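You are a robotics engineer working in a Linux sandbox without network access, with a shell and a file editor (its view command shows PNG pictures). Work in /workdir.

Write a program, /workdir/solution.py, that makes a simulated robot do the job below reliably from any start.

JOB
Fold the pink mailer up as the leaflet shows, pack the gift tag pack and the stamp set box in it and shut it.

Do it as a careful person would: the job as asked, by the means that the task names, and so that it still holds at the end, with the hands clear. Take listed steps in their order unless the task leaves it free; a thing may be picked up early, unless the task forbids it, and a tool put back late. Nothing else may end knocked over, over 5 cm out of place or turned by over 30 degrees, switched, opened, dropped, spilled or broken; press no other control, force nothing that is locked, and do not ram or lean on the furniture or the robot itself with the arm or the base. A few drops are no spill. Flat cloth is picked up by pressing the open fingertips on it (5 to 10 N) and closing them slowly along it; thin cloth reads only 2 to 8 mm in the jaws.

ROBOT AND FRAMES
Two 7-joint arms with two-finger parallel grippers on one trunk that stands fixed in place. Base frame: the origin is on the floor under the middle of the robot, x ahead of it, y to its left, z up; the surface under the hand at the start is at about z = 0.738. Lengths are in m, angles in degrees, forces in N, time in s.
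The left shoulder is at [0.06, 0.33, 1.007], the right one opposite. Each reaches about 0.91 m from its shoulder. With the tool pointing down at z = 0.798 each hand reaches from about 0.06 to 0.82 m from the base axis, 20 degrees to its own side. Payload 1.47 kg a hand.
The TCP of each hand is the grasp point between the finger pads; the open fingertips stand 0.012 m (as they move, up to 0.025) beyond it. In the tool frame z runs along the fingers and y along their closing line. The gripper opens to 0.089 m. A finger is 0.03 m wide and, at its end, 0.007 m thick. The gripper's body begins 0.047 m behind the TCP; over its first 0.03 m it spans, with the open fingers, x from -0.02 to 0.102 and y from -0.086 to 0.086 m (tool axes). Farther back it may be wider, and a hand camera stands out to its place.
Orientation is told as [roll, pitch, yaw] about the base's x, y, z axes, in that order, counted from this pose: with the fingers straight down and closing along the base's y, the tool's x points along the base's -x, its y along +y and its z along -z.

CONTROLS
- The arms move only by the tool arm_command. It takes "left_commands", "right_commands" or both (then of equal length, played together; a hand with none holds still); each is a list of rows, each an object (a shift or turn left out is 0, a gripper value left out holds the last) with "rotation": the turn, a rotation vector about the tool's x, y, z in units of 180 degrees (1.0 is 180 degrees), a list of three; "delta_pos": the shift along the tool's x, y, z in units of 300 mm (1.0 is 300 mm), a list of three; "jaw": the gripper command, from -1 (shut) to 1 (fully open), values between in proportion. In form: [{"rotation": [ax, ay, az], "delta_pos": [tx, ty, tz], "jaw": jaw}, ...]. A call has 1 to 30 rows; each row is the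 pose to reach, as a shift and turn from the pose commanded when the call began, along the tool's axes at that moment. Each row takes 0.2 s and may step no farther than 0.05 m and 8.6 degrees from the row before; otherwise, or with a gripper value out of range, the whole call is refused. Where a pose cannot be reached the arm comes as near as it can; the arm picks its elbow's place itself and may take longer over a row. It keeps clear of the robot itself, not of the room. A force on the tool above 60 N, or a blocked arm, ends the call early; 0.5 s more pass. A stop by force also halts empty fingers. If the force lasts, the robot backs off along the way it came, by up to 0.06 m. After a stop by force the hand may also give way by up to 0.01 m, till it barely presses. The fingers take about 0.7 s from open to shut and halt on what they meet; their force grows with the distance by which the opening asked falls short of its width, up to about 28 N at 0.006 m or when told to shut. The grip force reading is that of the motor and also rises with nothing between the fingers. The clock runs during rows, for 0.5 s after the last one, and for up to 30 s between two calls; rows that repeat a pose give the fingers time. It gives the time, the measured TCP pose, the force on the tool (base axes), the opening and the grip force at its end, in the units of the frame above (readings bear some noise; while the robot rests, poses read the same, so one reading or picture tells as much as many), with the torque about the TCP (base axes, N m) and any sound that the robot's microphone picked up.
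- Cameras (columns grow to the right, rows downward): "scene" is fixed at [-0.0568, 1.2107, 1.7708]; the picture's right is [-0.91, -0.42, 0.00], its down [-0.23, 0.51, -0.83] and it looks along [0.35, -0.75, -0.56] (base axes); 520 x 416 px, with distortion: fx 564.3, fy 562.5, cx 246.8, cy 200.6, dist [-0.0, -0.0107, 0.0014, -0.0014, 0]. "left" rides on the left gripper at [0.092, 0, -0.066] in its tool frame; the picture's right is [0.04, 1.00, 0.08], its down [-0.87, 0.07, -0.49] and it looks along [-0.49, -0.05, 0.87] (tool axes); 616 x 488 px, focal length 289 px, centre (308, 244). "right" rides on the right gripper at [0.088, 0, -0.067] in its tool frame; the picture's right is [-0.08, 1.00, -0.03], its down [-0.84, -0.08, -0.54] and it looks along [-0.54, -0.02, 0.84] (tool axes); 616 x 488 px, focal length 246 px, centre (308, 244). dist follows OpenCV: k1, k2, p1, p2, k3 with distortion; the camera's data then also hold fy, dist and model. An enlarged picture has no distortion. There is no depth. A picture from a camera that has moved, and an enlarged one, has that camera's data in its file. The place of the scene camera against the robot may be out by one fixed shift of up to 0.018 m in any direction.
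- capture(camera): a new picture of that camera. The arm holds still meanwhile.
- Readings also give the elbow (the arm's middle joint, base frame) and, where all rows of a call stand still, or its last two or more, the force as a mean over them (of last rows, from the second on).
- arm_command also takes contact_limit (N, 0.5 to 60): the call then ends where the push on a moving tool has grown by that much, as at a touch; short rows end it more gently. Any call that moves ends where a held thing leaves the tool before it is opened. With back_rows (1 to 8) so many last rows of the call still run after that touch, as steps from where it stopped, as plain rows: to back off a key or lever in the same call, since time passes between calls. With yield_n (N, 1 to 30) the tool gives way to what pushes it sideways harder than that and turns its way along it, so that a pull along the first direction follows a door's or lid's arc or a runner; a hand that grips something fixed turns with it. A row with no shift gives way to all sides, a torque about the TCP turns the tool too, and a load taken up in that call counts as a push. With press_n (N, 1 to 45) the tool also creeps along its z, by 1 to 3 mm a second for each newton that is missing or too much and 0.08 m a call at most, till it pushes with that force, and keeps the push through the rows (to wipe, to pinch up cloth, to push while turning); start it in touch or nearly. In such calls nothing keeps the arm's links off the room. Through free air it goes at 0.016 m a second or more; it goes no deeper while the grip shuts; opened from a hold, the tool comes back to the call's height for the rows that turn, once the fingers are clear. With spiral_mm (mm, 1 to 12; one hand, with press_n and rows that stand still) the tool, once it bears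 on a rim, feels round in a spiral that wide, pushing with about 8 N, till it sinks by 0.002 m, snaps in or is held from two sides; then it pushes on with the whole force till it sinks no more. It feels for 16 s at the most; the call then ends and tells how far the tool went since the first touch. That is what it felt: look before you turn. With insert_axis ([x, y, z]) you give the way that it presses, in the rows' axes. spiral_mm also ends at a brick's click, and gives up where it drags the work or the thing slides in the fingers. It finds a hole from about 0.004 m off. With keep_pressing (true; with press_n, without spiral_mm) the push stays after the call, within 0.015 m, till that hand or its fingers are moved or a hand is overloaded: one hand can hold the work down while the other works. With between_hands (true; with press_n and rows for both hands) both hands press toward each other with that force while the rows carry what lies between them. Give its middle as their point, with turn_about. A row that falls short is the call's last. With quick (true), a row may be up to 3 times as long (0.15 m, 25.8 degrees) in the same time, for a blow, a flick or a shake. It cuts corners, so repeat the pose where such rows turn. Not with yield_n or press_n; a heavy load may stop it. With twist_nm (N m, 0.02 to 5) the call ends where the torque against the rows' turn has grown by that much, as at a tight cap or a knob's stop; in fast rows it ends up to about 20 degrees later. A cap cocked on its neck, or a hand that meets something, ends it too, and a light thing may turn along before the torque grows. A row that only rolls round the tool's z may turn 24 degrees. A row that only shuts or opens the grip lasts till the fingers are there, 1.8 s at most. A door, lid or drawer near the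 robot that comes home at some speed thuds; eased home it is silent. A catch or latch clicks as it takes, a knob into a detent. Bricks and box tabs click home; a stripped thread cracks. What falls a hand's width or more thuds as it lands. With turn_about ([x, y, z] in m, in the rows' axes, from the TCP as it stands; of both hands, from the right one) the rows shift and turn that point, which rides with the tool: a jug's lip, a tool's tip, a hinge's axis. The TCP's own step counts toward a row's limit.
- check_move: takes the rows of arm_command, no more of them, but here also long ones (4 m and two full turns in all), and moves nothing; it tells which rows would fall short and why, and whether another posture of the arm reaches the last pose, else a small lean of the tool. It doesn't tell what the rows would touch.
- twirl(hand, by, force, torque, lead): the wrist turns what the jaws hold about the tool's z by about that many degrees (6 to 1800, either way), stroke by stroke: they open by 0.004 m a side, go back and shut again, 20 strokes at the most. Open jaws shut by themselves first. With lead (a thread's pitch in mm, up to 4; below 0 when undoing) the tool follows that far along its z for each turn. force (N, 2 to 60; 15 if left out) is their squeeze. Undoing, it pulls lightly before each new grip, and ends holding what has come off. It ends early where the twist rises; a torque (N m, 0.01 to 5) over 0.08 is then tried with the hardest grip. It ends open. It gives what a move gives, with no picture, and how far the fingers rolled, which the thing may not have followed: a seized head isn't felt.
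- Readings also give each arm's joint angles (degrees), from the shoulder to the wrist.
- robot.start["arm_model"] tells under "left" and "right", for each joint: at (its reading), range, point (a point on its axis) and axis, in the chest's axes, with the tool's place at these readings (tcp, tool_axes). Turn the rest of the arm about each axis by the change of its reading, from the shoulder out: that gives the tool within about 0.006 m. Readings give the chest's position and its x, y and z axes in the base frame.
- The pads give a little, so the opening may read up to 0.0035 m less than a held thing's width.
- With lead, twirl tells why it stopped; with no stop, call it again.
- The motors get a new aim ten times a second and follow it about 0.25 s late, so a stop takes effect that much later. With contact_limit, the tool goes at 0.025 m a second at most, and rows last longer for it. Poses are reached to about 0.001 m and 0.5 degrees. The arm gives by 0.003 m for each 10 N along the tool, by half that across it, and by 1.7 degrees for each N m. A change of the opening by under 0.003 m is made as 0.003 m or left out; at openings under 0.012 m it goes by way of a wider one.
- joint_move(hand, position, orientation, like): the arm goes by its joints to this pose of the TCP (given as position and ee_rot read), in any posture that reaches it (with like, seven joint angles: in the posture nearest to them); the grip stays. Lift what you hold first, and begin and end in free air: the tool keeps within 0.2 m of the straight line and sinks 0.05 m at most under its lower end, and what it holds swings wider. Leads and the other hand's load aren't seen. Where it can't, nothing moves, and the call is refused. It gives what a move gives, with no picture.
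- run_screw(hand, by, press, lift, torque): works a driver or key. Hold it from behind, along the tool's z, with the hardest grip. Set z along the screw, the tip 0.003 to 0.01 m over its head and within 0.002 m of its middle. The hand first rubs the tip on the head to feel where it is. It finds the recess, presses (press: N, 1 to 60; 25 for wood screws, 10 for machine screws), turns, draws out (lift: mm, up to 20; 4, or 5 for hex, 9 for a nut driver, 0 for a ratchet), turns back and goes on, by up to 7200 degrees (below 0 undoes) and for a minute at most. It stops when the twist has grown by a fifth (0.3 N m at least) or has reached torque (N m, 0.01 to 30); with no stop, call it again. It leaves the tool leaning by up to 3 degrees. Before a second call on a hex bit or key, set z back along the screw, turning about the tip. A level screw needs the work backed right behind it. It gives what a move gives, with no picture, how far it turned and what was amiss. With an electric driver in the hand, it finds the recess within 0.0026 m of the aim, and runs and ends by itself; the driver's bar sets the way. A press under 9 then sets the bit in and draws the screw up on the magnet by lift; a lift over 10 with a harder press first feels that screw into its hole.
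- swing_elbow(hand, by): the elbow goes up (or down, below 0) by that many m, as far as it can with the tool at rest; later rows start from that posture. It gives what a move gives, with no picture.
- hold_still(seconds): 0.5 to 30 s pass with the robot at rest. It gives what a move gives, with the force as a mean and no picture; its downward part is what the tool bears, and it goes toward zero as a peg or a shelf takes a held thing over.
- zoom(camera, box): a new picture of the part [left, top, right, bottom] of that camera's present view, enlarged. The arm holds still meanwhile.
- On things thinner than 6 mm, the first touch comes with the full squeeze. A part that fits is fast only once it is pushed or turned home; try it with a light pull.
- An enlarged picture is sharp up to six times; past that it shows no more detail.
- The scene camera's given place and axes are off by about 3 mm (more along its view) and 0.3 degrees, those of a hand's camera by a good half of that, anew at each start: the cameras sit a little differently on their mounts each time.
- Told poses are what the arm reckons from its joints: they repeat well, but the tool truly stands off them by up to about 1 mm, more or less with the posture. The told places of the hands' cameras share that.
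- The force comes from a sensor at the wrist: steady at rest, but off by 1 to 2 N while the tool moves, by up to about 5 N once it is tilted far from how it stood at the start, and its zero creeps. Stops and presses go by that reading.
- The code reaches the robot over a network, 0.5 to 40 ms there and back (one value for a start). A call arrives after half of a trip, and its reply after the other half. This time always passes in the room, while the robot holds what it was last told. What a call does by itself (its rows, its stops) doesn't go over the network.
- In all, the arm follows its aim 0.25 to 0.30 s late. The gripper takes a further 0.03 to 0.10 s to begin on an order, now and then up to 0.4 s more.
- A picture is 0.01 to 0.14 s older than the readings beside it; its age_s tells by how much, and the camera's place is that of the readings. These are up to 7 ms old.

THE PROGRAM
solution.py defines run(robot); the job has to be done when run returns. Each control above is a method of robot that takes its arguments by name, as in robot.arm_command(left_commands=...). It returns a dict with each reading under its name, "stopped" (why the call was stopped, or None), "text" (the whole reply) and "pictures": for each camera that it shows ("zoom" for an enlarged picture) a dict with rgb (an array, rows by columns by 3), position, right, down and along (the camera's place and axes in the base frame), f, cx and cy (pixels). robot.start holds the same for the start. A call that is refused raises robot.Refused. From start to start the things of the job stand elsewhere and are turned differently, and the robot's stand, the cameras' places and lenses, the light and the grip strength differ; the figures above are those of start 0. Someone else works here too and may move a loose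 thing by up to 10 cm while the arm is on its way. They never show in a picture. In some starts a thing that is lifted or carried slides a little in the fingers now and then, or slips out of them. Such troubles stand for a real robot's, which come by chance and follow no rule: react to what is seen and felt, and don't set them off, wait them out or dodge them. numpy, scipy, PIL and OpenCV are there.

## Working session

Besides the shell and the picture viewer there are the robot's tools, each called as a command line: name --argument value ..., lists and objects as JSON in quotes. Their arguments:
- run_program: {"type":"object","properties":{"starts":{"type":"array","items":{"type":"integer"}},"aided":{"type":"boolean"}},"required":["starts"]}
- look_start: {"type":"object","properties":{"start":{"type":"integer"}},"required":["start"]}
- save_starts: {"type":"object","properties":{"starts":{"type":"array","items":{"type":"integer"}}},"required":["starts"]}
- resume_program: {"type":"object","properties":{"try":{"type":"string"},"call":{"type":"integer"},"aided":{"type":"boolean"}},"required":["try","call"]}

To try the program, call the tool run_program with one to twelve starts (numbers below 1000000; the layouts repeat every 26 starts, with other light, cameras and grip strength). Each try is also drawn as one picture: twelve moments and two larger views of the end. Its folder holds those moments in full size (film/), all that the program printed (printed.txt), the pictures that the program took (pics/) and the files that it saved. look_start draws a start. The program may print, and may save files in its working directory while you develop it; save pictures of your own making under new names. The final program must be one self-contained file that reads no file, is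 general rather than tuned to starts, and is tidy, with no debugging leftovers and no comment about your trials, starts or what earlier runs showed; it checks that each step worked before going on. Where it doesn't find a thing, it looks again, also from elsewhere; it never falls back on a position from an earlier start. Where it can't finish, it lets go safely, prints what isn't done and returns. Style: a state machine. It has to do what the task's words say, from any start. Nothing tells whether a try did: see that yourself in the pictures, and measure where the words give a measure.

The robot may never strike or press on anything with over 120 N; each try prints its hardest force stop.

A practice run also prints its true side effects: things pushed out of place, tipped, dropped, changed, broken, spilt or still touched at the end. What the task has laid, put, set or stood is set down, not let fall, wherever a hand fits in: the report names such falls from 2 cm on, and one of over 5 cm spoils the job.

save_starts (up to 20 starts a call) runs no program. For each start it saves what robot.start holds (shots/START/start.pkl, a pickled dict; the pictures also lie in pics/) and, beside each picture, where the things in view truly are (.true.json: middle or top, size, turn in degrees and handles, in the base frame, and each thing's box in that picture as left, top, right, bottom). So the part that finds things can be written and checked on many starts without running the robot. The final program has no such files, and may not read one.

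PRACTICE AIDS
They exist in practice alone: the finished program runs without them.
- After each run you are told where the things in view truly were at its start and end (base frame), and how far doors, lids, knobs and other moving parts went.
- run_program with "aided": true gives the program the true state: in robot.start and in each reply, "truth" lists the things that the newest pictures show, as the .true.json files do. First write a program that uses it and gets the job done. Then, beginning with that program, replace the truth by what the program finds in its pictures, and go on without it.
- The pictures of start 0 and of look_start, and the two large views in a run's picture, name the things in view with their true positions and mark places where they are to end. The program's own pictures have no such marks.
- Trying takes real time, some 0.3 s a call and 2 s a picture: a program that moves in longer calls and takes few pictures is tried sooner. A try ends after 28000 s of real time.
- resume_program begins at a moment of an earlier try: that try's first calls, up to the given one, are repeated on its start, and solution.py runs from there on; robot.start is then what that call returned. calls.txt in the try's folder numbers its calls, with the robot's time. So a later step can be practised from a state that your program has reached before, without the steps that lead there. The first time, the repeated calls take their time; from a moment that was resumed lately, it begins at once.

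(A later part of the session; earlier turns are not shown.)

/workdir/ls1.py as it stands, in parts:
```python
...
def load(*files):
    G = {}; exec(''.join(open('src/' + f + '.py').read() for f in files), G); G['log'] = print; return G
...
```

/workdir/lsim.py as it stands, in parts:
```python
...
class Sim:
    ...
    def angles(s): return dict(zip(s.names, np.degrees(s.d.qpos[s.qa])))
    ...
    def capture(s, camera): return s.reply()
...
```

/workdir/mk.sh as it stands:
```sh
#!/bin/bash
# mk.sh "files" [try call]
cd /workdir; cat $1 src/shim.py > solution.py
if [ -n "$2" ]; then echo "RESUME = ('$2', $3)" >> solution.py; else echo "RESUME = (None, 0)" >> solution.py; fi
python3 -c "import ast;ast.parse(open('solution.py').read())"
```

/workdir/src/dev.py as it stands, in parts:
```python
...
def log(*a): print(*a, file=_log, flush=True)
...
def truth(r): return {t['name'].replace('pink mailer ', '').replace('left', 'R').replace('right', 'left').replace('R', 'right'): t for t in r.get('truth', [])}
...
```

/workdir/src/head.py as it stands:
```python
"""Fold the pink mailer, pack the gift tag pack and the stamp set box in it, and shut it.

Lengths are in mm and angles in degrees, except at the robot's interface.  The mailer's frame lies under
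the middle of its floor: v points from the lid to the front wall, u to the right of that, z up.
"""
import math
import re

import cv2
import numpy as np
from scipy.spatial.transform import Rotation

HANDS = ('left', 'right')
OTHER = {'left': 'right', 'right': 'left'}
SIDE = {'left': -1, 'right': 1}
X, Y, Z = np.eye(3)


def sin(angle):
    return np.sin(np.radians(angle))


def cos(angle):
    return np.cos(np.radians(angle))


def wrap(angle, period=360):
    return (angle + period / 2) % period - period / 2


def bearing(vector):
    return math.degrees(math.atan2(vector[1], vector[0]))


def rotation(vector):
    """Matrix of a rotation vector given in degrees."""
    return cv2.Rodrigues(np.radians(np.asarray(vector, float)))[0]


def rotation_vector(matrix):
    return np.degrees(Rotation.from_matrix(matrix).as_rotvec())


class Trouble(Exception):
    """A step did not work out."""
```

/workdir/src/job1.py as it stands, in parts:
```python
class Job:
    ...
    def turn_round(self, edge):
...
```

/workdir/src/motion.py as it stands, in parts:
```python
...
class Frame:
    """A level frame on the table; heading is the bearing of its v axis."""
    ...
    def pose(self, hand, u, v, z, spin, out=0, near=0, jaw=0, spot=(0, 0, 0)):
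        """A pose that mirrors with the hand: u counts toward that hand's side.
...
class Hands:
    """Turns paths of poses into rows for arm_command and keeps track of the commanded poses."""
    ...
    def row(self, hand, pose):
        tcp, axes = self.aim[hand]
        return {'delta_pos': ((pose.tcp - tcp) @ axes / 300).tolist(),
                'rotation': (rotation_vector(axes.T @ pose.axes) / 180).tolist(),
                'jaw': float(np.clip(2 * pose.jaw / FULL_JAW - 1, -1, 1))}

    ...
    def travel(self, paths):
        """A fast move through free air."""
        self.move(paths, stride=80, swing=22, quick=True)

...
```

```bash
cd /workdir && cat ortho.py rec.py series.py mont.py show.py lg.sh; ls shots shots/0 shots/0/pics runs runs/028*; cat shots/0/pics/*scene*.true.json | head -c 2500
```

```text
import pickle,json,cv2,numpy as np
def proj(c,P):
    d=P-np.array(c['position']); z=d@np.array(c['along']); ok=z>0.02; z=np.where(ok,z,1)
    x=(d@np.array(c['right']))/z; y=(d@np.array(c['down']))/z
    u=c['cx']+c['f']*x; v=c['cy']+c.get('fy',c['f'])*y
    return np.where(ok,u,-9).astype(np.float32),np.where(ok,v,-9).astype(np.float32)
out=[]
for s in range(12):
    d=pickle.load(open(f'shots/{s}/start.pkl','rb'))
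    z=[t for c in ('scene','left','right') for t in json.load(open(f'shots/{s}/pics/000_{c}.true.json'))['things'] if t['name']=='pink mailer'][0]['foot_top_z'][0]
    res=0.003
    xs=np.arange(1.1,0.1,-res); ys=np.arange(0.75,-0.75,-res)
    P=np.stack([*np.meshgrid(xs,ys,indexing='ij'),np.full((len(xs),len(ys)),z)],-1)
    im=None
    for k in ('scene','left','right'):
        c=d['pictures'][k]; u,v=proj(c,P); o=cv2.remap(c['rgb'][...,::-1].copy(),u,v,cv2.INTER_LINEAR)
        h,w=c['rgb'].shape[:2]
        if im is None: im=o
        else:
            m=(u>0)&(u<w-1)&(v>0)&(v<h*0.58); im[m]=o[m]
        if k!='scene': print(s,k,c['rgb'].shape,c['f'],c.get('model'),np.round(np.array(c['position'])-d[k+'_position'],3),c['along'],d[k+'_position'],d[k+'_joint angles'][-1])
        else: print(s,k,c['rgb'].shape,c['f'],c.get('model'),c.get('dist'),c['position'])
    for x in np.arange(0.2,1.1,0.1): i=int((1.1-x)/res); cv2.line(im,(0,i),(8,i),(0,0,255)); cv2.putText(im,'%.1f'%x,(9,i+3),0,.3,(0,0,255)); cv2.circle(im,(250,i),2,(255,0,0),-1)
    cv2.putText(im,str(s),(460,20),0,.7,(0,0,255),2); out.append(im)
cv2.imwrite('pics/m.png',np.vstack([np.hstack(out[i*3:i*3+3]) for i in range(4)]))
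import pickle,glob
def load(run):
    out=[]
    with open(glob.glob(f'/workdir/runs/{run}*')[0]+'/rec.pkl','rb') as f:
        while True:
            try: out.append(pickle.load(f))
            except EOFError: return out
import sys; sys.path.insert(0,'/workdir')
from rec import load
L=load(sys.argv[1])
for i in range(int(sys.argv[2]),min(len(L),int(sys.argv[3]))):
    r=L[i][1]
    if isinstance(r,str): continue
    t={x['name'].replace('pink mailer ',''):x for x in r.get('truth',[])}
    print(i,r.get('time_s'),*[t.get(k,{}).get('now','-') for k in sys.argv[4].split(',')],end=' | ')
import sys,cv2,numpy as np
# usage: mont.py out cols height files...
out,cols,h=sys.argv[1],int(sys.argv[2]),int(sys.argv[3])
ims=[cv2.imread(f) for f in sys.argv[4:]]
ims=[cv2.resize(i,(int(i.shape[1]*h/i.shape[0]),h),interpolation=cv2.INTER_AREA if h<i.shape[0] else cv2.INTER_CUBIC) for i in ims]
w=max(i.shape[1] for i in ims)
rows=(len(ims)+cols-1)//cols
M=np.zeros((rows*h,cols*w,3),np.uint8)
for k,(i,f) in enumerate(zip(ims,sys.argv[4:])):
    cv2.putText(i,f.split('/')[-1][:-4],(3,14),0,0.45,(0,0,0),3);cv2.putText(i,f.split('/')[-1][:-4],(3,14),0,0.45,(0,255,255),1)
    M[k//cols*h:k//cols*h+h,k%cols*w:k%cols*w+i.shape[1]]=i
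cv2.imwrite(out,M)
import sys, pickle, lsim
o, fr = pickle.load(open('/tmp/frames.pkl', 'rb')); a = sys.argv
lsim.sheet(lsim.Sim(**o), [fr[i] for i in eval(a[1])], eval(a[2]), 'pics/m.png', **eval('dict(%s)' % (a[3] if len(a) > 3 else '')))
#!/bin/bash
cd /workdir; d=$(ls -d runs/* | tail -1); echo $d $(date +%H:%M); if grep -q RESUMED $d/log.txt; then sed -n '/RESUMED/,$p' $d/log.txt; else cat $d/log.txt; fi | grep -v "changed by as much as was asked"
runs:
002_start2
003_start7
004_start2
005_start7
006_start7
007_start7
008_start7
009_start7
010_start7
011_start7
012_start7
013_start7
014_start7
015_start7
016_start7
017_start7
018_start7
019_start7
020_start7
021_start7
022_start7
023_start7
024_start7
025_start7
026_start7
027_start7
028_start7
029_start7

runs/028_start7:
calls.txt
film
film.png
log.txt
printed.txt
rec.pkl
solution.py

shots:
0
1
10
11
12
2
3
4
5
6
7
8
9

shots/0:
pics
start.pkl

shots/0/pics:
000_left.json
000_left.png
000_left.true.json
000_right.json
000_right.png
000_right.true.json
000_scene.json
000_scene.png
000_scene.true.json
{"time_s": 0.0, "things": [{"name": "pink mailer", "centre": [0.609, -0.11, 0.74], "size": [0.176, 0.108, 0.003], "yaw": 74.0, "tilt": 0, "foot_top_z": [0.738, 0.741], "box": [196, 194, 259, 228]}, {"name": "gift tag pack", "centre": [0.43, -0.35, 0.747], "size": [0.053, 0.094, 0.017], "yaw": -62.0, "tilt": 0, "foot_top_z": [0.738, 0.756], "box": [292, 176, 323, 190]}, {"name": "pink mailer inside", "top": [0.606, -0.109, 0.741], "size": [0.132, 0.081], "yaw": 74.0}, {"name": "stamp set box", "centre": [0.556, 0.264, 0.747], "size": [0.045, 0.077, 0.016], "yaw": -21.0, "tilt": 0, "foot_top_z": [0.738, 0.755], "box": [166, 271, 199, 298]}, {"name": "pink mailer right lid wing", "centre": [0.475, 0.032, 0.74], "handles":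 [[0.471, 0.055, 0.74]], "moves": "turns", "axis": [0.96, -0.27, 0.0], "pivot": [0.471, 0.01, 0.74], "now": 0.0, "shut_open": [90.0, 0.0], "box": [237, 234, 265, 253]}, {"name": "pink mailer left lid wing", "centre": [0.421, -0.16, 0.74], "handles": [[0.405, -0.178, 0.74]], "moves": "turns", "axis": [-0.96, 0.27, 0.0], "pivot": [0.429, -0.139, 0.74], "now": 0.0, "shut_open": [90.0, 0.0], "box": [272, 209, 301, 224]}, {"name": "pink mailer left back ear", "centre": [0.5, -0.192, 0.74], "handles": [[0.499, -0.21, 0.74]], "moves": "turns", "axis": [-0.96, 0.27, 0.0], "pivot": [0.504, -0.168, 0.74], "now": 0.0, "shut_open": [90.0, 0.0], "box": [260, 197, 278, 210]}, {"name": "pink mailer right back ear", "centre": [0.559, 0.017, 0.74], "handles": [[0.568, 0.034, 0.74]], "moves": "turns", "axis": [0.96, -0.27, 0.0], "pivot": [0.551, -0.005, 0.74], "now": 0.0, "shut_open": [90.0, 0.0], "box": [213, 227, 237, 241]}, {"name": "pink mailer left inner wall", "centre": [0.559, -0.289, 0.74], "handles": [[0.553, -0.31, 0.74]], "moves": "turns", "axis": [-0.96, 0.27, 0.0], "pivot": [0.567, -0.26, 0.74], "now": 0.0, "shut_open": [90.0, 0.0], "box": [249, 176, 282, 194]}, {"name": "pink mailer left wall top", "centre": [0.568, -0.257, 0.74], "moves": "turns", "axis": [-0.96, 0.27, 0.0], "pivot": [0.569, -0.253, 0.74], "now": 0.0, "shut_open": [90.0, 0.0], "box": [247, 183, 272, 195]}, {"name": "pink mailer left outer wall", "centre": [0.577, -0.224, 0.74], "moves": "turns", "axis": [-0.96, 0.27, 0.0], "pivot": [0.585, -0.195, 0.74], "now": -0.0, "shut_open": [90.0, 0.0], "box": [241, 183, 272, 203]}, {"name": "pink mailer tuck flap", "centre": [0.372, -0.043, 0.74], "handles": [[0.354, -0.037, 0.74]], "moves": "turns", "axis": [0.27, 0.96, 0.0], "pivot": [0
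```

View /workdir/pics/m.png

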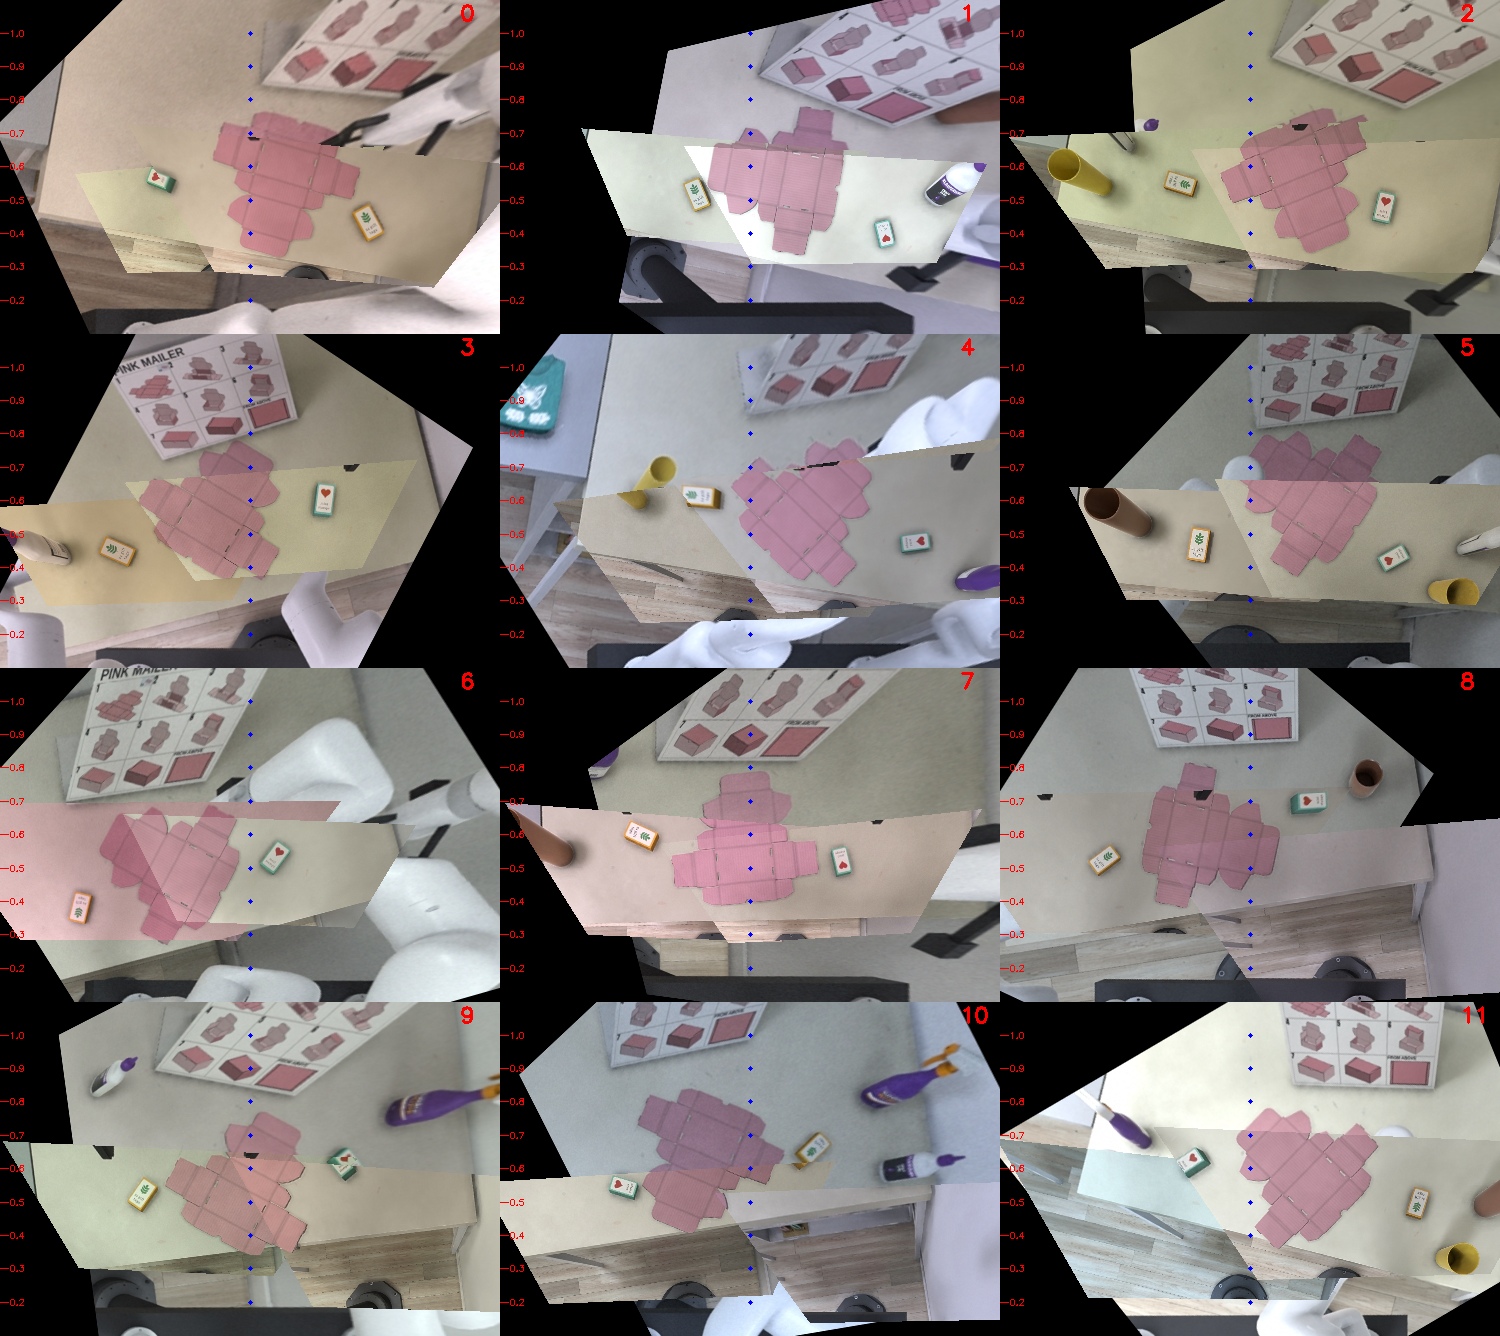

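```bash
cd /workdir
cat > src/x.py <<'E'
def run(robot):
    H = Hands(robot); F = Frame([0, 0, 742], 0)
    H.travel({h: [F.pose(h, 200, 500, 340, 180, near=17)] * 2 for h in HANDS})
    for h in HANDS: robot.capture(camera=h)
    H.travel({h: [F.pose(h, 220, 400, 170, 180)] * 2 for h in HANDS})
    if abs(truth(robot.start)['pink mailer']['centre'][0] - .48) > .003: return
    shown = set()
    for y, head in ((-20, 0), (25, 0), (80, 0), (80, 15), (150, 15), (220, 15), (150, -10)):
        for out in (0, 20):
            line = ''
            for near in (30, 40, 50):
                line += f'  near{near}: '
                for x in (190, 220, 250, 280, 310):
                    G = Frame([x, y, 742], head)
                    rows = [H.row('left', G.pose('left', 0, v, z, 180, out=out, near=near, spot=(15, 0, 0))) for v, z in ((20, 70), (0, -10))]
                    r = robot.check_move(left_commands=rows); t = r['text']
                    key = re.sub(r'[-\d.]+', '#', t)
                    if key not in shown: shown.add(key); log('TEXT', t[:400], [k for k in r if k != 'text'][:6])
                    line += 'x' if 'short' in t and 'none' not in t.lower() and 'no row' not in t.lower() else '.'
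            log(y, head, 'out', out, line)
E
./mk.sh "src/head.py src/dev.py src/motion.py src/x.py"
python3 - <<'E'
import json,numpy as np,glob
for s in range(13):
    T={}
    for f in glob.glob(f'/workdir/shots/{s}/pics/*.true.json'):
        for t in json.load(open(f))['things']: T[t['name']]=t
    m=T['pink mailer']; a=np.radians(m['yaw']+90); c=np.array(m['centre'][:2])+.0456*np.array([np.cos(a),np.sin(a)])
    o=f'{s} C {c.round(3)}'
    for n in ('gift tag pack','stamp set box'):
        if n not in T: continue
        t=T[n]; b=np.radians(t['yaw']); R=np.array([[np.cos(b),-np.sin(b)],[np.sin(b),np.cos(b)]]); d=(c-t['centre'][:2])@R
        o+=f"  {n[:4]} {t['centre'][:2]} d={np.linalg.norm(np.maximum(abs(d)-np.array(t['size'][:2])/2,0)):.3f}"
    print(o, [k for k in T if 'mailer' not in k and 'gift' not in k and 'stamp' not in k])
E
```

```text
0 C [ 0.565 -0.097]  gift [0.43, -0.35] d=0.233  stam [0.556, 0.264] d=0.317 []
1 C [ 0.564 -0.104]  gift [0.514, 0.158] d=0.237  stam [0.399, -0.398] d=0.296 ['glue bottle']
2 C [ 0.577 -0.147]  gift [0.545, 0.209] d=0.307  stam [0.476, -0.396] d=0.241 []
3 C [0.564 0.102]  gift [0.447, 0.398] d=0.268  stam [0.597, -0.212] d=0.284 ['glue bottle']
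4 C [ 0.56  -0.163]  gift [0.607, 0.136] d=0.254  stam [0.472, -0.491] d=0.293 ['water mister']
5 C [ 0.604 -0.183]  gift [0.467, 0.153] d=0.317  stam [0.427, -0.426] d=0.264 ['plastic cup', 'pen pot', 'glue bottle']
6 C [0.501 0.225]  gift [0.38, 0.506] d=0.262  stam [0.528, -0.073] d=0.254 []
7 C [0.557 0.021]  gift [0.59, 0.325] d=0.256  stam [0.516, -0.27] d=0.261 []
8 C [0.591 0.15 ]  gift [0.516, 0.436] d=0.248  stam [0.684, -0.16] d=0.279 []
9 C [0.531 0.02 ]  gift [0.519, 0.318] d=0.255  stam [0.606, -0.276] d=0.268 []
10 C [0.642 0.147]  gift [0.649, -0.167] d=0.265  stam [0.543, 0.376] d=0.206 ['glue bottle']
11 C [ 0.578 -0.165]  gift [0.494, -0.499] d=0.320  stam [0.61, 0.163] d=0.285 ['plastic cup', 'pen pot']
12 C [ 0.585 -0.035]  gift [0.655, 0.308] d=0.302  stam [0.516, -0.34] d=0.274 []
```

run_program --starts '[6,10,1]' --aided true

```text
start 6: the program ran to its end; ended at 12 s after 214 calls; force stops 0; side effects: none; picture: runs/030_start6/film.png
truly, at the start (base frame, m): pink mailer middle [0.48, 0.185, 0.739], turned -28.0 degrees; gift tag pack middle [0.38, 0.506, 0.746], turned 77.0 degrees; pink mailer inside top [0.482, 0.188, 0.741], turned -28.0 degrees; stamp set box middle [0.528, -0.073, 0.746], turned -127.0 degrees; pink mailer right front ear middle [0.537, 0.06, 0.739], turned to -0.0 degrees (shut 90.0, open 0.0); pink mailer left lid wing middle [0.472, 0.38, 0.739], turned to 0.0 degrees (shut 90.0, open 0.0); pink mailer left back ear middle [0.423, 0.309, 0.739], turned to 0.0 degrees (shut 90.0, open 0.0); pink mailer front wall middle [0.44, 0.111, 0.739], turned to 0.0 degrees (shut 90.0, open 0.0); pink mailer lid middle [0.559, 0.333, 0.739], turned to -0.0 degrees (shut 90.0, open 0.0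); pink mailer back wall middle [0.52, 0.259, 0.739], turned to -0.0 degrees (shut 90.0, open 0.0); pink mailer left outer wall middle [0.375, 0.241, 0.739], turned to -0.0 degrees (shut 90.0, open 0.0); pink mailer left wall top middle [0.345, 0.257, 0.739], turned to 0.0 degrees (shut 90.0, open 0.0); pink mailer tuck flap middle [0.596, 0.402, 0.739], turned to -0.0 degrees (shut 90.0, open 0.0); pink mailer left inner wall middle [0.316, 0.273, 0.739], turned to 0.0 degrees (shut 90.0, open 0.0); pink mailer right outer wall middle [0.585, 0.129, 0.739], turned to -0.0 degrees (shut 90.0, open 0.0); pink mailer right wall top middle [0.615, 0.113, 0.739], turned to 0.0 degrees (shut 90.0, open 0.0)
truly, at the end (base frame, m): pink mailer middle [0.48, 0.185, 0.739], turned -28.0 degrees; gift tag pack middle [0.38, 0.506, 0.746], turned 77.0 degrees; pink mailer inside top [0.482, 0.188, 0.741], turned -28.0 degrees; stamp set box middle [0.528, -0.073, 0.746], turned -127.0 degrees; pink mailer left outer wall middle [0.375, 0.241, 0.739], turned to -0.0 degrees (shut 90.0, open 0.0); pink mailer left wall top middle [0.345, 0.257, 0.739], turned to 0.0 degrees (shut 90.0, open 0.0); pink mailer left front ear middle [0.345, 0.163, 0.739], turned to -0.0 degrees (shut 90.0, open 0.0); pink mailer left back ear middle [0.423, 0.309, 0.739], turned to 0.0 degrees (shut 90.0, open 0.0); pink mailer left inner wall middle [0.316, 0.273, 0.739], turned to 0.0 degrees (shut 90.0, open 0.0); pink mailer front wall middle [0.44, 0.111, 0.739], turned to 0.0 degrees (shut 90.0, open 0.0); pink mailer back wall middle [0.52, 0.259, 0.739], turned to -0.0 degrees (shut 90.0, open 0.0); pink mailer left lid wing middle [0.472, 0.38, 0.739], turned to 0.0 degrees (shut 90.0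, open 0.0); pink mailer lid middle [0.559, 0.333, 0.739], turned to -0.0 degrees (shut 90.0, open 0.0); pink mailer right outer wall middle [0.585, 0.129, 0.739], turned to -0.0 degrees (shut 90.0, open 0.0); pink mailer right front ear middle [0.537, 0.06, 0.739], turned to -0.0 degrees (shut 90.0, open 0.0); pink mailer right back ear middle [0.615, 0.207, 0.739], turned to 0.0 degrees (shut 90.0, open 0.0)
truly, parts that move: pink mailer right front ear turns from 90 (shut) to 0 (open) degrees: -0 at the start, -0 to -0 on the way, -0 at the end; pink mailer left lid wing turns from 90 (shut) to 0 (open) degrees: 0 at the start, 0 to 0 on the way, 0 at the end; pink mailer left back ear turns from 90 (shut) to 0 (open) degrees: 0 at the start, 0 to 0 on the way, 0 at the end; pink mailer front wall turns from 90 (shut) to 0 (open) degrees: 0 at the start, 0 to 0 on the way, 0 at the end; pink mailer lid turns from 90 (shut) to 0 (open) degrees: -0 at the start, -0 to -0 on the way, -0 at the end; pink mailer back wall turns from 90 (shut) to 0 (open) degrees: -0 at the start, -0 to -0 on the way, -0 at the end; pink mailer left outer wall turns from 90 (shut) to 0 (open) degrees: -0 at the start, -0 to -0 on the way, -0 at the end; pink mailer left wall top turns from 90 (shut) to 0 (open) degrees: 0 at the start, 0 to 0 on the way, 0 at the end

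start 10: the program ran to its end; ended at 4 s after 4 calls; force stops 0; side effects: none; picture: runs/030_start10/film.png
truly, at the start (base frame, m): pink mailer middle [0.684, 0.129, 0.742], turned 67.0 degrees; gift tag pack middle [0.649, -0.167, 0.748], turned 44.0 degrees; pink mailer inside top [0.68, 0.13, 0.743], turned 67.0 degrees; stamp set box middle [0.543, 0.376, 0.749], turned -17.0 degrees; pink mailer tuck flap middle [0.457, 0.224, 0.742], turned to -0.0 degrees (shut 90.0, open 0.0); glue bottle middle [0.584, -0.387, 0.828], turned -172.0 degrees; pink mailer lid middle [0.53, 0.193, 0.742], turned to -0.0 degrees (shut 90.0, open 0.0); pink mailer right lid wing middle [0.568, 0.285, 0.742], turned to 0.0 degrees (shut 90.0, open 0.0); pink mailer left lid wing middle [0.491, 0.102, 0.742], turned to 0.0 degrees (shut 90.0, open 0.0); pink mailer back wall middle [0.606, 0.161, 0.742], turned to -0.0 degrees (shut 90.0, open 0.0); pink mailer right back ear middle [0.65, 0.261, 0.742], turned to 0.0 degrees (shut 90.0, open 0.0)
truly, at the end (base frame, m): pink mailer middle [0.684, 0.129, 0.742], turned 67.0 degrees; gift tag pack middle [0.649, -0.167, 0.748], turned 44.0 degrees; pink mailer inside top [0.68, 0.13, 0.743], turned 67.0 degrees; stamp set box middle [0.543, 0.376, 0.749], turned -17.0 degrees; pink mailer tuck flap middle [0.457, 0.224, 0.742], turned to -0.0 degrees (shut 90.0, open 0.0); pink mailer lid middle [0.53, 0.193, 0.742], turned to -0.0 degrees (shut 90.0, open 0.0); pink mailer left lid wing middle [0.491, 0.102, 0.742], turned to 0.0 degrees (shut 90.0, open 0.0); pink mailer right lid wing middle [0.568, 0.285, 0.742], turned to 0.0 degrees (shut 90.0, open 0.0); glue bottle middle [0.584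, -0.387, 0.828], turned -172.0 degrees; pink mailer back wall middle [0.606, 0.161, 0.742], turned to -0.0 degrees (shut 90.0, open 0.0); pink mailer left back ear middle [0.565, 0.06, 0.742], turned to 0.0 degrees (shut 90.0, open 0.0); pink mailer right back ear middle [0.65, 0.261, 0.742], turned to 0.0 degrees (shut 90.0, open 0.0); pink mailer left inner wall middle [0.612, -0.043, 0.742], turned to 0.0 degrees (shut 90.0, open 0.0); pink mailer left wall top middle [0.625, -0.012, 0.742], turned to 0.0 degrees (shut 90.0, open 0.0); pink mailer left outer wall middle [0.638, 0.019, 0.742], turned to -0.0 degrees (shut 90.0, open 0.0); pink mailer right outer wall middle [0.73, 0.238, 0.742], turned to -0.0 degrees (shut 90.0, open 0.0)
truly, parts that move: pink mailer tuck flap turns from 90 (shut) to 0 (open) degrees: -0 at the start, -0 to -0 on the way, -0 at the end; pink mailer lid turns from 90 (shut) to 0 (open) degrees: -0 at the start, -0 to -0 on the way, -0 at the end; pink mailer right lid wing turns from 90 (shut) to 0 (open) degrees: 0 at the start, 0 to 0 on the way, 0 at the end; pink mailer left lid wing turns from 90 (shut) to 0 (open) degrees: 0 at the start, 0 to 0 on the way, 0 at the end; pink mailer back wall turns from 90 (shut) to 0 (open) degrees: -0 at the start, -0 to -0 on the way, -0 at the end; pink mailer right back ear turns from 90 (shut) to 0 (open) degrees: 0 at the start, 0 to 0 on the way, 0 at the end; pink mailer left back ear turns from 90 (shut) to 0 (open) degrees: 0 at the start, 0 to 0 on the way, 0 at the end; pink mailer left inner wall turns from 90 (shut) to 0 (open) degrees: 0 at the start, 0 to 0 on the way, 0 at the end

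start 1: the program ran to its end; ended at 4 s after 4 calls; force stops 0; side effects: none; picture: runs/030_start1/film.png
truly, at the start (base frame, m): pink mailer middle [0.556, -0.149, 0.74], turned -10.0 degrees; gift tag pack middle [0.514, 0.158, 0.748], turned -67.0 degrees; pink mailer inside top [0.557, -0.145, 0.742], turned -10.0 degrees; stamp set box middle [0.399, -0.398, 0.748], turned 104.0 degrees; pink mailer tuck flap middle [0.599, 0.094, 0.74], turned to -0.0 degrees (shut 90.0, open 0.0); pink mailer left lid wing middle [0.487, 0.034, 0.74], turned to 0.0 degrees (shut 90.0, open 0.0); pink mailer lid middle [0.585, 0.016, 0.74], turned to -0.0 degrees (shut 90.0, open 0.0); pink mailer left front ear middle [0.435, -0.212, 0.74], turned to -0.0 degrees (shut 90.0, open 0.0); pink mailer back wall middle [0.571, -0.065, 0.74], turned to -0.0 degrees (shut 90.0, open 0.0); pink mailer left back ear middle [0.464, -0.048, 0.74], turned to 0.0 degrees (shut 90.0, open 0.0); pink mailer right lid wing middle [0.683, 0.0, 0.74], turned to 0.0 degrees (shut 90.0, open 0.0); pink mailer front wall middle [0.542, -0.232, 0.74], turned to 0.0 degrees (shut 90.0, open 0.0); glue bottle middle [0.512, -0.55, 0.826], turned -128.0 degrees; pink mailer left outer wall middle [0.439, -0.128, 0.74], turned to -0.0 degrees (shut 90.0, open 0.0); pink mailer right back ear middle [0.678, -0.085, 0.74], turned to 0.0 degrees (shut 90.0, open 0.0); pink mailer left wall top middle [0.406, -0.122, 0.74], turned to 0.0 degrees (shut 90.0, open 0.0)
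truly, at the end (base frame, m): pink mailer middle [0.556, -0.149, 0.74], turned -10.0 degrees; gift tag pack middle [0.514, 0.158, 0.748], turned -67.0 degrees; pink mailer inside top [0.557, -0.145, 0.742], turned -10.0 degrees; stamp set box middle [0.399, -0.398, 0.748], turned 104.0 degrees; pink mailer left front ear middle [0.435, -0.212, 0.74], turned to -0.0 degrees (shut 90.0, open 0.0); pink mailer left wall top middle [0.406, -0.122, 0.74], turned to 0.0 degrees (shut 90.0, open 0.0); pink mailer left outer wall middle [0.439, -0.128, 0.74], turned to -0.0 degrees (shut 90.0, open 0.0); pink mailer left inner wall middle [0.373, -0.117, 0.74], turned to 0.0 degrees (shut 90.0, open 0.0); pink mailer front wall middle [0.542, -0.232, 0.74], turned to 0.0 degrees (shut 90.0, open 0.0); pink mailer left back ear middle [0.464, -0.048, 0.74], turned to 0.0 degrees (shut 90.0, open 0.0); pink mailer left lid wing middle [0.487, 0.034, 0.74], turned to 0.0 degrees (shut 90.0, open 0.0); pink mailer back wall middle [0.571, -0.065, 0.74], turned to -0.0 degrees (shut 90.0, open 0.0); pink mailer tuck flap middle [0.599, 0.094, 0.74], turned to -0.0 degrees (shut 90.0, open 0.0); pink mailer right front ear middle [0.649, -0.249, 0.74], turned to -0.0 degrees (shut 90.0, open 0.0); pink mailer lid middle [0.585, 0.016, 0.74], turned to -0.0 degrees (shut 90.0, open 0.0); pink mailer right outer wall middle [0.674, -0.169, 0.74], turned to -0.0 degrees (shut 90.0, open 0.0)
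truly, parts that move: pink mailer tuck flap turns from 90 (shut) to 0 (open) degrees: -0 at the start, -0 to -0 on the way, -0 at the end; pink mailer left lid wing turns from 90 (shut) to 0 (open) degrees: 0 at the start, 0 to 0 on the way, 0 at the end; pink mailer lid turns from 90 (shut) to 0 (open) degrees: -0 at the start, -0 to -0 on the way, -0 at the end; pink mailer left front ear turns from 90 (shut) to 0 (open) degrees: -0 at the start, -0 to -0 on the way, -0 at the end; pink mailer back wall turns from 90 (shut) to 0 (open) degrees: -0 at the start, -0 to -0 on the way, -0 at the end; pink mailer left back ear turns from 90 (shut) to 0 (open) degrees: 0 at the start, 0 to 0 on the way, 0 at the end; pink mailer right lid wing turns from 90 (shut) to 0 (open) degrees: 0 at the start, 0 to 0 on the way, 0 at the end; pink mailer front wall turns from 90 (shut) to 0 (open) degrees: 0 at the start, 0 to 0 on the way, 0 at the end
```

```bash
cd /workdir && cat runs/030_start6/log.txt; ls runs/030_start6/pics; python3 mont.py pics/m.png 3 400 runs/030_start{6,10,1}/pics/*[1-9]_left.png runs/030_start{6,10,1}/pics/*[1-9]_right.png; python3 - <<'E'
import json,glob
for s in range(13):
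    T={}
    for f in glob.glob(f'/workdir/shots/{s}/pics/*.true.json'):
        for t in json.load(open(f))['things']: T[t['name']]=t
    print(s,[(k,t['centre'],t['size']) for k,t in T.items() if 'mailer' not in k and 'gift' not in k and 'stamp' not in k])
E
```

```text
TEXT left hand would fall short: row 2 (row 2: the arm would meet the robot's body; short by 0.018 m and 0.0 degrees; no clear posture reaches the last pose from here) ['stopped', 'left hand would fall short', 'truth', 'pictures']
TEXT every row is in reach ['stopped', 'every row is in reach', 'truth', 'pictures']
-20 0 out 0   near30: x....  near40: x....  near50: x....
TEXT left hand would fall short: row 2 (row 2: the arm would meet the robot's body; short by 0.006 m and 0.0 degrees; no clear posture reaches the last pose from here; it does with the tool turned by [-4.0, 10.0, -10.0] degrees about the base axes) ['stopped', 'left hand would fall short', 'truth', 'pictures']
-20 0 out 20   near30: x....  near40: x....  near50: xxxx.
25 0 out 0   near30: x....  near40: x....  near50: x....
TEXT left hand would fall short: row 2 (row 2: joint 7 at its end (1 is at the shoulder); short by 0.026 m and 0.0 degrees; no clear posture reaches the last pose from here) ['stopped', 'left hand would fall short', 'truth', 'pictures']
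TEXT left hand would fall short: row 2 (row 2: joint 7 at its end (1 is at the shoulder); short by 0.028 m and 0.0 degrees; another posture of the arm reaches the last pose) ['stopped', 'left hand would fall short', 'truth', 'pictures']
TEXT left hand would fall short: row 2 (row 2: joint 7 at its end (1 is at the shoulder); short by 0.057 m and 0.0 degrees; no clear posture reaches the last pose from here; it does with the tool turned by [10.0, 0.0, 11.0] degrees about the base axes) ['stopped', 'left hand would fall short', 'truth', 'pictures']
25 0 out 20   near30: xx...  near40: xxx..  near50: xxxx.
80 0 out 0   near30: x....  near40: x....  near50: x....
TEXT left hand would fall short: row 1, 2 (row 1: the arm would meet the robot's body; short by 0.074 m and 10.0 degrees; no clear posture reaches the last pose from here) ['stopped', 'left hand would fall short', 'truth', 'pictures']
80 0 out 20   near30: x....  near40: x....  near50: xxxx.
80 15 out 0   near30: x....  near40: x....  near50: x....
80 15 out 20   near30: x....  near40: xxxxx  near50: xxxxx
150 15 out 0   near30: x....  near40: x....  near50: x....
TEXT left hand would fall short: row 1, 2 (row 1: joint 4 at its end (1 is at the shoulder); short by 0.089 m and 13.0 degrees; no clear posture reaches the last pose from here) ['stopped', 'left hand would fall short', 'truth', 'pictures']
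TEXT left hand would fall short: row 1, 2 (row 1: joint 4 at its end (1 is at the shoulder); short by 0.066 m and 11.0 degrees; no clear posture reaches the last pose from here; it does with the tool turned by [13.0, 3.0, 8.0] degrees about the base axes) ['stopped', 'left hand would fall short', 'truth', 'pictures']
TEXT left hand would fall short: row 1, 2 (row 1: the arm would meet the robot's body; short by 0.057 m and 10.0 degrees; another posture of the arm reaches the last pose) ['stopped', 'left hand would fall short', 'truth', 'pictures']
TEXT left hand would fall short: row 1, 2 (row 1: joint 4 at its end (1 is at the shoulder); short by 0.024 m and 5.0 degrees; another posture of the arm reaches the last pose) ['stopped', 'left hand would fall short', 'truth', 'pictures']
TEXT left hand would fall short: row 1, 2 (row 1: the arm would meet the robot's body; short by 0.01 m and 3.0 degrees; no clear posture reaches the last pose from here; it does with the tool turned by [9.0, 2.0, 11.0] degrees about the base axes) ['stopped', 'left hand would fall short', 'truth', 'pictures']
150 15 out 20   near30: xxxx.  near40: xxx..  near50: xxxx.
TEXT left hand would fall short: row 1, 2 (row 1: joint 2, 4 at its end (1 is at the shoulder); short by 0.047 m and 7.0 degrees; no clear posture reaches the last pose from here) ['stopped', 'left hand would fall short', 'truth', 'pictures']
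220 15 out 0   near30: xxxx.  near40: xxxx.  near50: xxxx.
220 15 out 20   near30: xxxxx  near40: xxxxx  near50: xxxxx
TEXT left hand would fall short: row 2 (row 2: the arm would meet the robot's body; short by 0.011 m and 0.0 degrees; another posture of the arm reaches the last pose) ['stopped', 'left hand would fall short', 'truth', 'pictures']
150 -10 out 0   near30: xxx..  near40: xxx..  near50: xxxx.
150 -10 out 20   near30: xxxx.  near40: xxxx.  near50: xxxxx
real time 41
000_left.json
000_left.png
000_right.json
000_right.png
000_scene.json
000_scene.png
002_left.json
002_left.png
003_right.json
003_right.png
0 []
1 [('glue bottle', [0.512, -0.55, 0.826], [0.066, 0.042, 0.175])]
2 []
3 [('glue bottle', [0.441, 0.562, 0.832], [0.066, 0.042, 0.175])]
4 [('water mister', [0.36, -0.643, 0.857], [0.099, 0.052, 0.225])]
5 [('plastic cup', [0.331, -0.561, 0.789], [0.074, 0.072, 0.1]), ('pen pot', [0.53, 0.333, 0.791], [0.08, 0.08, 0.104]), ('glue bottle', [0.461, -0.648, 0.826], [0.066, 0.042, 0.175])]
6 []
7 []
8 []
9 []
10 [('glue bottle', [0.584, -0.387, 0.828], [0.066, 0.042, 0.175])]
11 [('plastic cup', [0.333, -0.584, 0.787], [0.074, 0.072, 0.1]), ('pen pot', [0.493, -0.706, 0.789], [0.08, 0.08, 0.104])]
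12 []
```

View /workdir/pics/m.png

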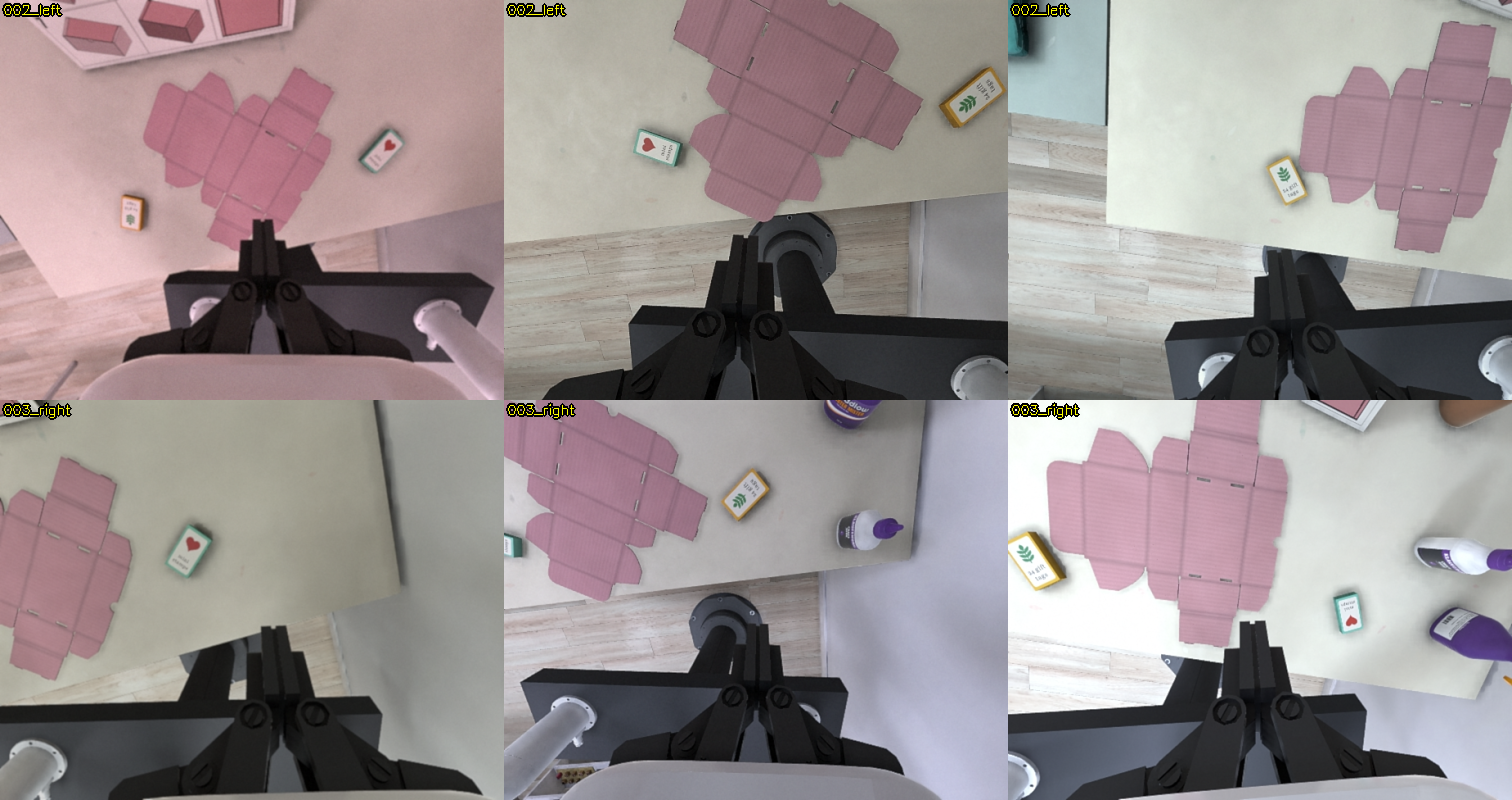

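```bash
cd /workdir
cat > src/model.py <<'E'
# ---------------------------------------------------------------- the mailer's shape

BOARD = 3.0
HUB = np.array([0, -45.6, 0])   # middle of the circle round the flat blank
SWEEP = 233                     # radius of that circle


def lay_out_panels():
    """Each panel's parent and outline on the flat blank; an outline begins and ends on its crease."""
    def across(*half):
        return [*half, *[(-u, v) for u, v in half[::-1]]]

    def along(*half):
        return [*half, *[(u, -v) for u, v in half[::-1]]]

    ear = [(84.9, 56.5), (129.5, 56.5), (133.8, 61), (133.8, 96.4), (109.4, 110.5), (84.9, 112)]
    wing = [(77, 116.6), (88, 118.6), (100, 126.6), (113, 140.7), (127.4, 161), (127.4, 194), (77, 211.6)]
    panels = {'floor': (None, across((88.3, 54), (88.3, -54))),
              'front wall': ('floor', across((84.9, 54), (84.9, 114.4), (11, 114.4), (7, 105))),
              'back wall': ('floor', across((84.9, -54), (84.9, -114.8))),
              'lid': ('back wall', across((77, -114.8), (77, -219.4))),
              'tuck flap': ('lid', across((71.5, -219.4), (71.5, -252), (65, -267), (50, -273)))}
    for hand, side in SIDE.items():
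        for name, parent, outline, way in (
                ('front ear', 'front wall', ear, 1), ('back ear', 'back wall', ear, -1), ('lid wing', 'lid', wing, -1),
                ('outer wall', 'floor', along((88.3, 54.7), (149.4, 54.7)), 1),
                ('wall top', f'{hand} outer wall', along((149.4, 51), (156.1, 51)), 1),
                ('inner wall', f'{hand} wall top', along((156.1, 50.5), (213.5, 47.5)), 1)):
            panels[f'{hand} {name}'] = parent, [(side * u, way * v) for u, v in outline]
    return {name: (parent, np.array([(u, v, BOARD / 2) for u, v in outline])) for name, (parent, outline) in panels.items()}


PANELS = lay_out_panels()


def folded(frame, angles):
    """Each panel's outline and normal in the base frame, with its creases folded up by these angles."""
    placed, shape = {None: (frame.axes, frame.origin)}, {}
    for name, (parent, outline) in PANELS.items():
        axes, origin = placed[parent]
        if angles.get(name):
            crease = outline[0] - outline[-1]
            crease *= np.sign(np.cross(crease, outline[2] - outline[0])[2]) / np.linalg.norm(crease)
            fold = rotation(crease * angles[name])
            axes, origin = axes @ fold, origin + axes @ (outline[0] - fold @ outline[0])
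        placed[name] = axes, origin
        shape[name] = origin + outline @ axes.T, axes[:, 2]
    return shape


E
python3 - <<'E'
import pickle,numpy as np,cv2,sys
sys.path.insert(0,'/workdir')
from rec import load
for s in range(13):
    d=pickle.load(open(f'/workdir/shots/{s}/start.pkl','rb'))
    print(s,[(c['rgb'].shape[:2],round(c['f']),c.get('dist'),(np.round((np.array(c['position'])-d[k+'_position'])*1000)).tolist(),np.round(c['along'],2).tolist()) for k,c in d['pictures'].items() if k!='scene'])
print(d['pictures']['left'].keys())
ims=[]
for s in (6,10,1):
    L=load(f'030_start{s}')
    for n,r in L[:4]:
        if n=='capture':
            for k,p in r['pictures'].items():
                a=p['rgb'].astype(np.float32)+8; m=((a[...,0]+a[...,2])/2-a[...,1])/a.mean(2)
                print(s,k,np.percentile(m[:250],[5,25,50,75,95]).round(2))
                ims.append(np.clip((m-np.percentile(m[:250],30))*600+60,0,255).astype(np.uint8))
cv2.imwrite('/workdir/pics/m.png',cv2.resize(np.vstack([np.hstack(ims[0::2]),np.hstack(ims[1::2])]),None,fx=.8,fy=.8,interpolation=cv2.INTER_AREA))
E
```

```text
0 [((488, 616), 246, None, [-88.0, -1.0, 67.0], [0.54, -0.02, -0.84]), ((488, 616), 289, None, [-91.0, 1.0, 66.0], [0.49, -0.05, -0.87])]
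1 [((488, 616), 300, None, [-84.0, -4.0, 68.0], [0.53, 0.06, -0.85]), ((488, 616), 273, None, [-88.0, -5.0, 65.0], [0.45, -0.02, -0.89])]
2 [((488, 616), 269, None, [-85.0, -7.0, 71.0], [0.52, -0.05, -0.85]), ((488, 616), 269, None, [-90.0, 6.0, 69.0], [0.57, 0.04, -0.82])]
3 [((488, 616), 288, None, [-87.0, 3.0, 67.0], [0.57, 0.04, -0.82]), ((488, 616), 257, None, [-92.0, 2.0, 69.0], [0.47, -0.01, -0.88])]
4 [((488, 616), 255, None, [-87.0, -4.0, 67.0], [0.58, 0.03, -0.81]), ((488, 616), 246, None, [-86.0, 6.0, 66.0], [0.59, -0.06, -0.81])]
5 [((488, 616), 288, None, [-91.0, -5.0, 70.0], [0.51, -0.04, -0.86]), ((488, 616), 285, None, [-86.0, 5.0, 66.0], [0.48, 0.01, -0.87])]
6 [((488, 616), 299, None, [-89.0, -6.0, 71.0], [0.53, -0.02, -0.84]), ((488, 616), 242, None, [-91.0, -3.0, 66.0], [0.57, -0.01, -0.82])]
7 [((488, 616), 269, None, [-88.0, 2.0, 68.0], [0.55, -0.0, -0.83]), ((488, 616), 260, None, [-90.0, 1.0, 66.0], [0.56, 0.01, -0.83])]
8 [((488, 616), 252, None, [-87.0, -4.0, 65.0], [0.5, 0.02, -0.87]), ((488, 616), 254, None, [-86.0, -3.0, 68.0], [0.59, -0.02, -0.81])]
9 [((488, 616), 256, None, [-88.0, 3.0, 65.0], [0.48, 0.02, -0.87]), ((488, 616), 274, None, [-83.0, 5.0, 66.0], [0.58, -0.02, -0.81])]
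10 [((488, 616), 239, None, [-90.0, -3.0, 66.0], [0.56, -0.0, -0.83]), ((488, 616), 297, None, [-87.0, 4.0, 69.0], [0.5, 0.0, -0.87])]
11 [((488, 616), 272, None, [-85.0, -5.0, 64.0], [0.55, 0.06, -0.83]), ((488, 616), 266, None, [-81.0, -1.0, 64.0], [0.49, 0.07, -0.87])]
12 [((488, 616), 297, None, [-87.0, -4.0, 70.0], [0.58, -0.02, -0.81]), ((488, 616), 239, None, [-89.0, 2.0, 66.0], [0.44, 0.01, -0.9])]
dict_keys(['position', 'right', 'down', 'along', 'f', 'cx', 'cy', 'age_s', 'rgb'])
6 left [0.07 0.08 0.09 0.11 0.27]
6 right [-0.04 -0.04 -0.03 -0.02  0.16]
10 left [-0.03 -0.03 -0.02  0.16  0.18]
10 right [0.   0.01 0.03 0.17 0.2 ]
1 left [-0.03 -0.03 -0.02  0.16  0.18]
1 right [0.   0.01 0.03 0.17 0.2 ]
```

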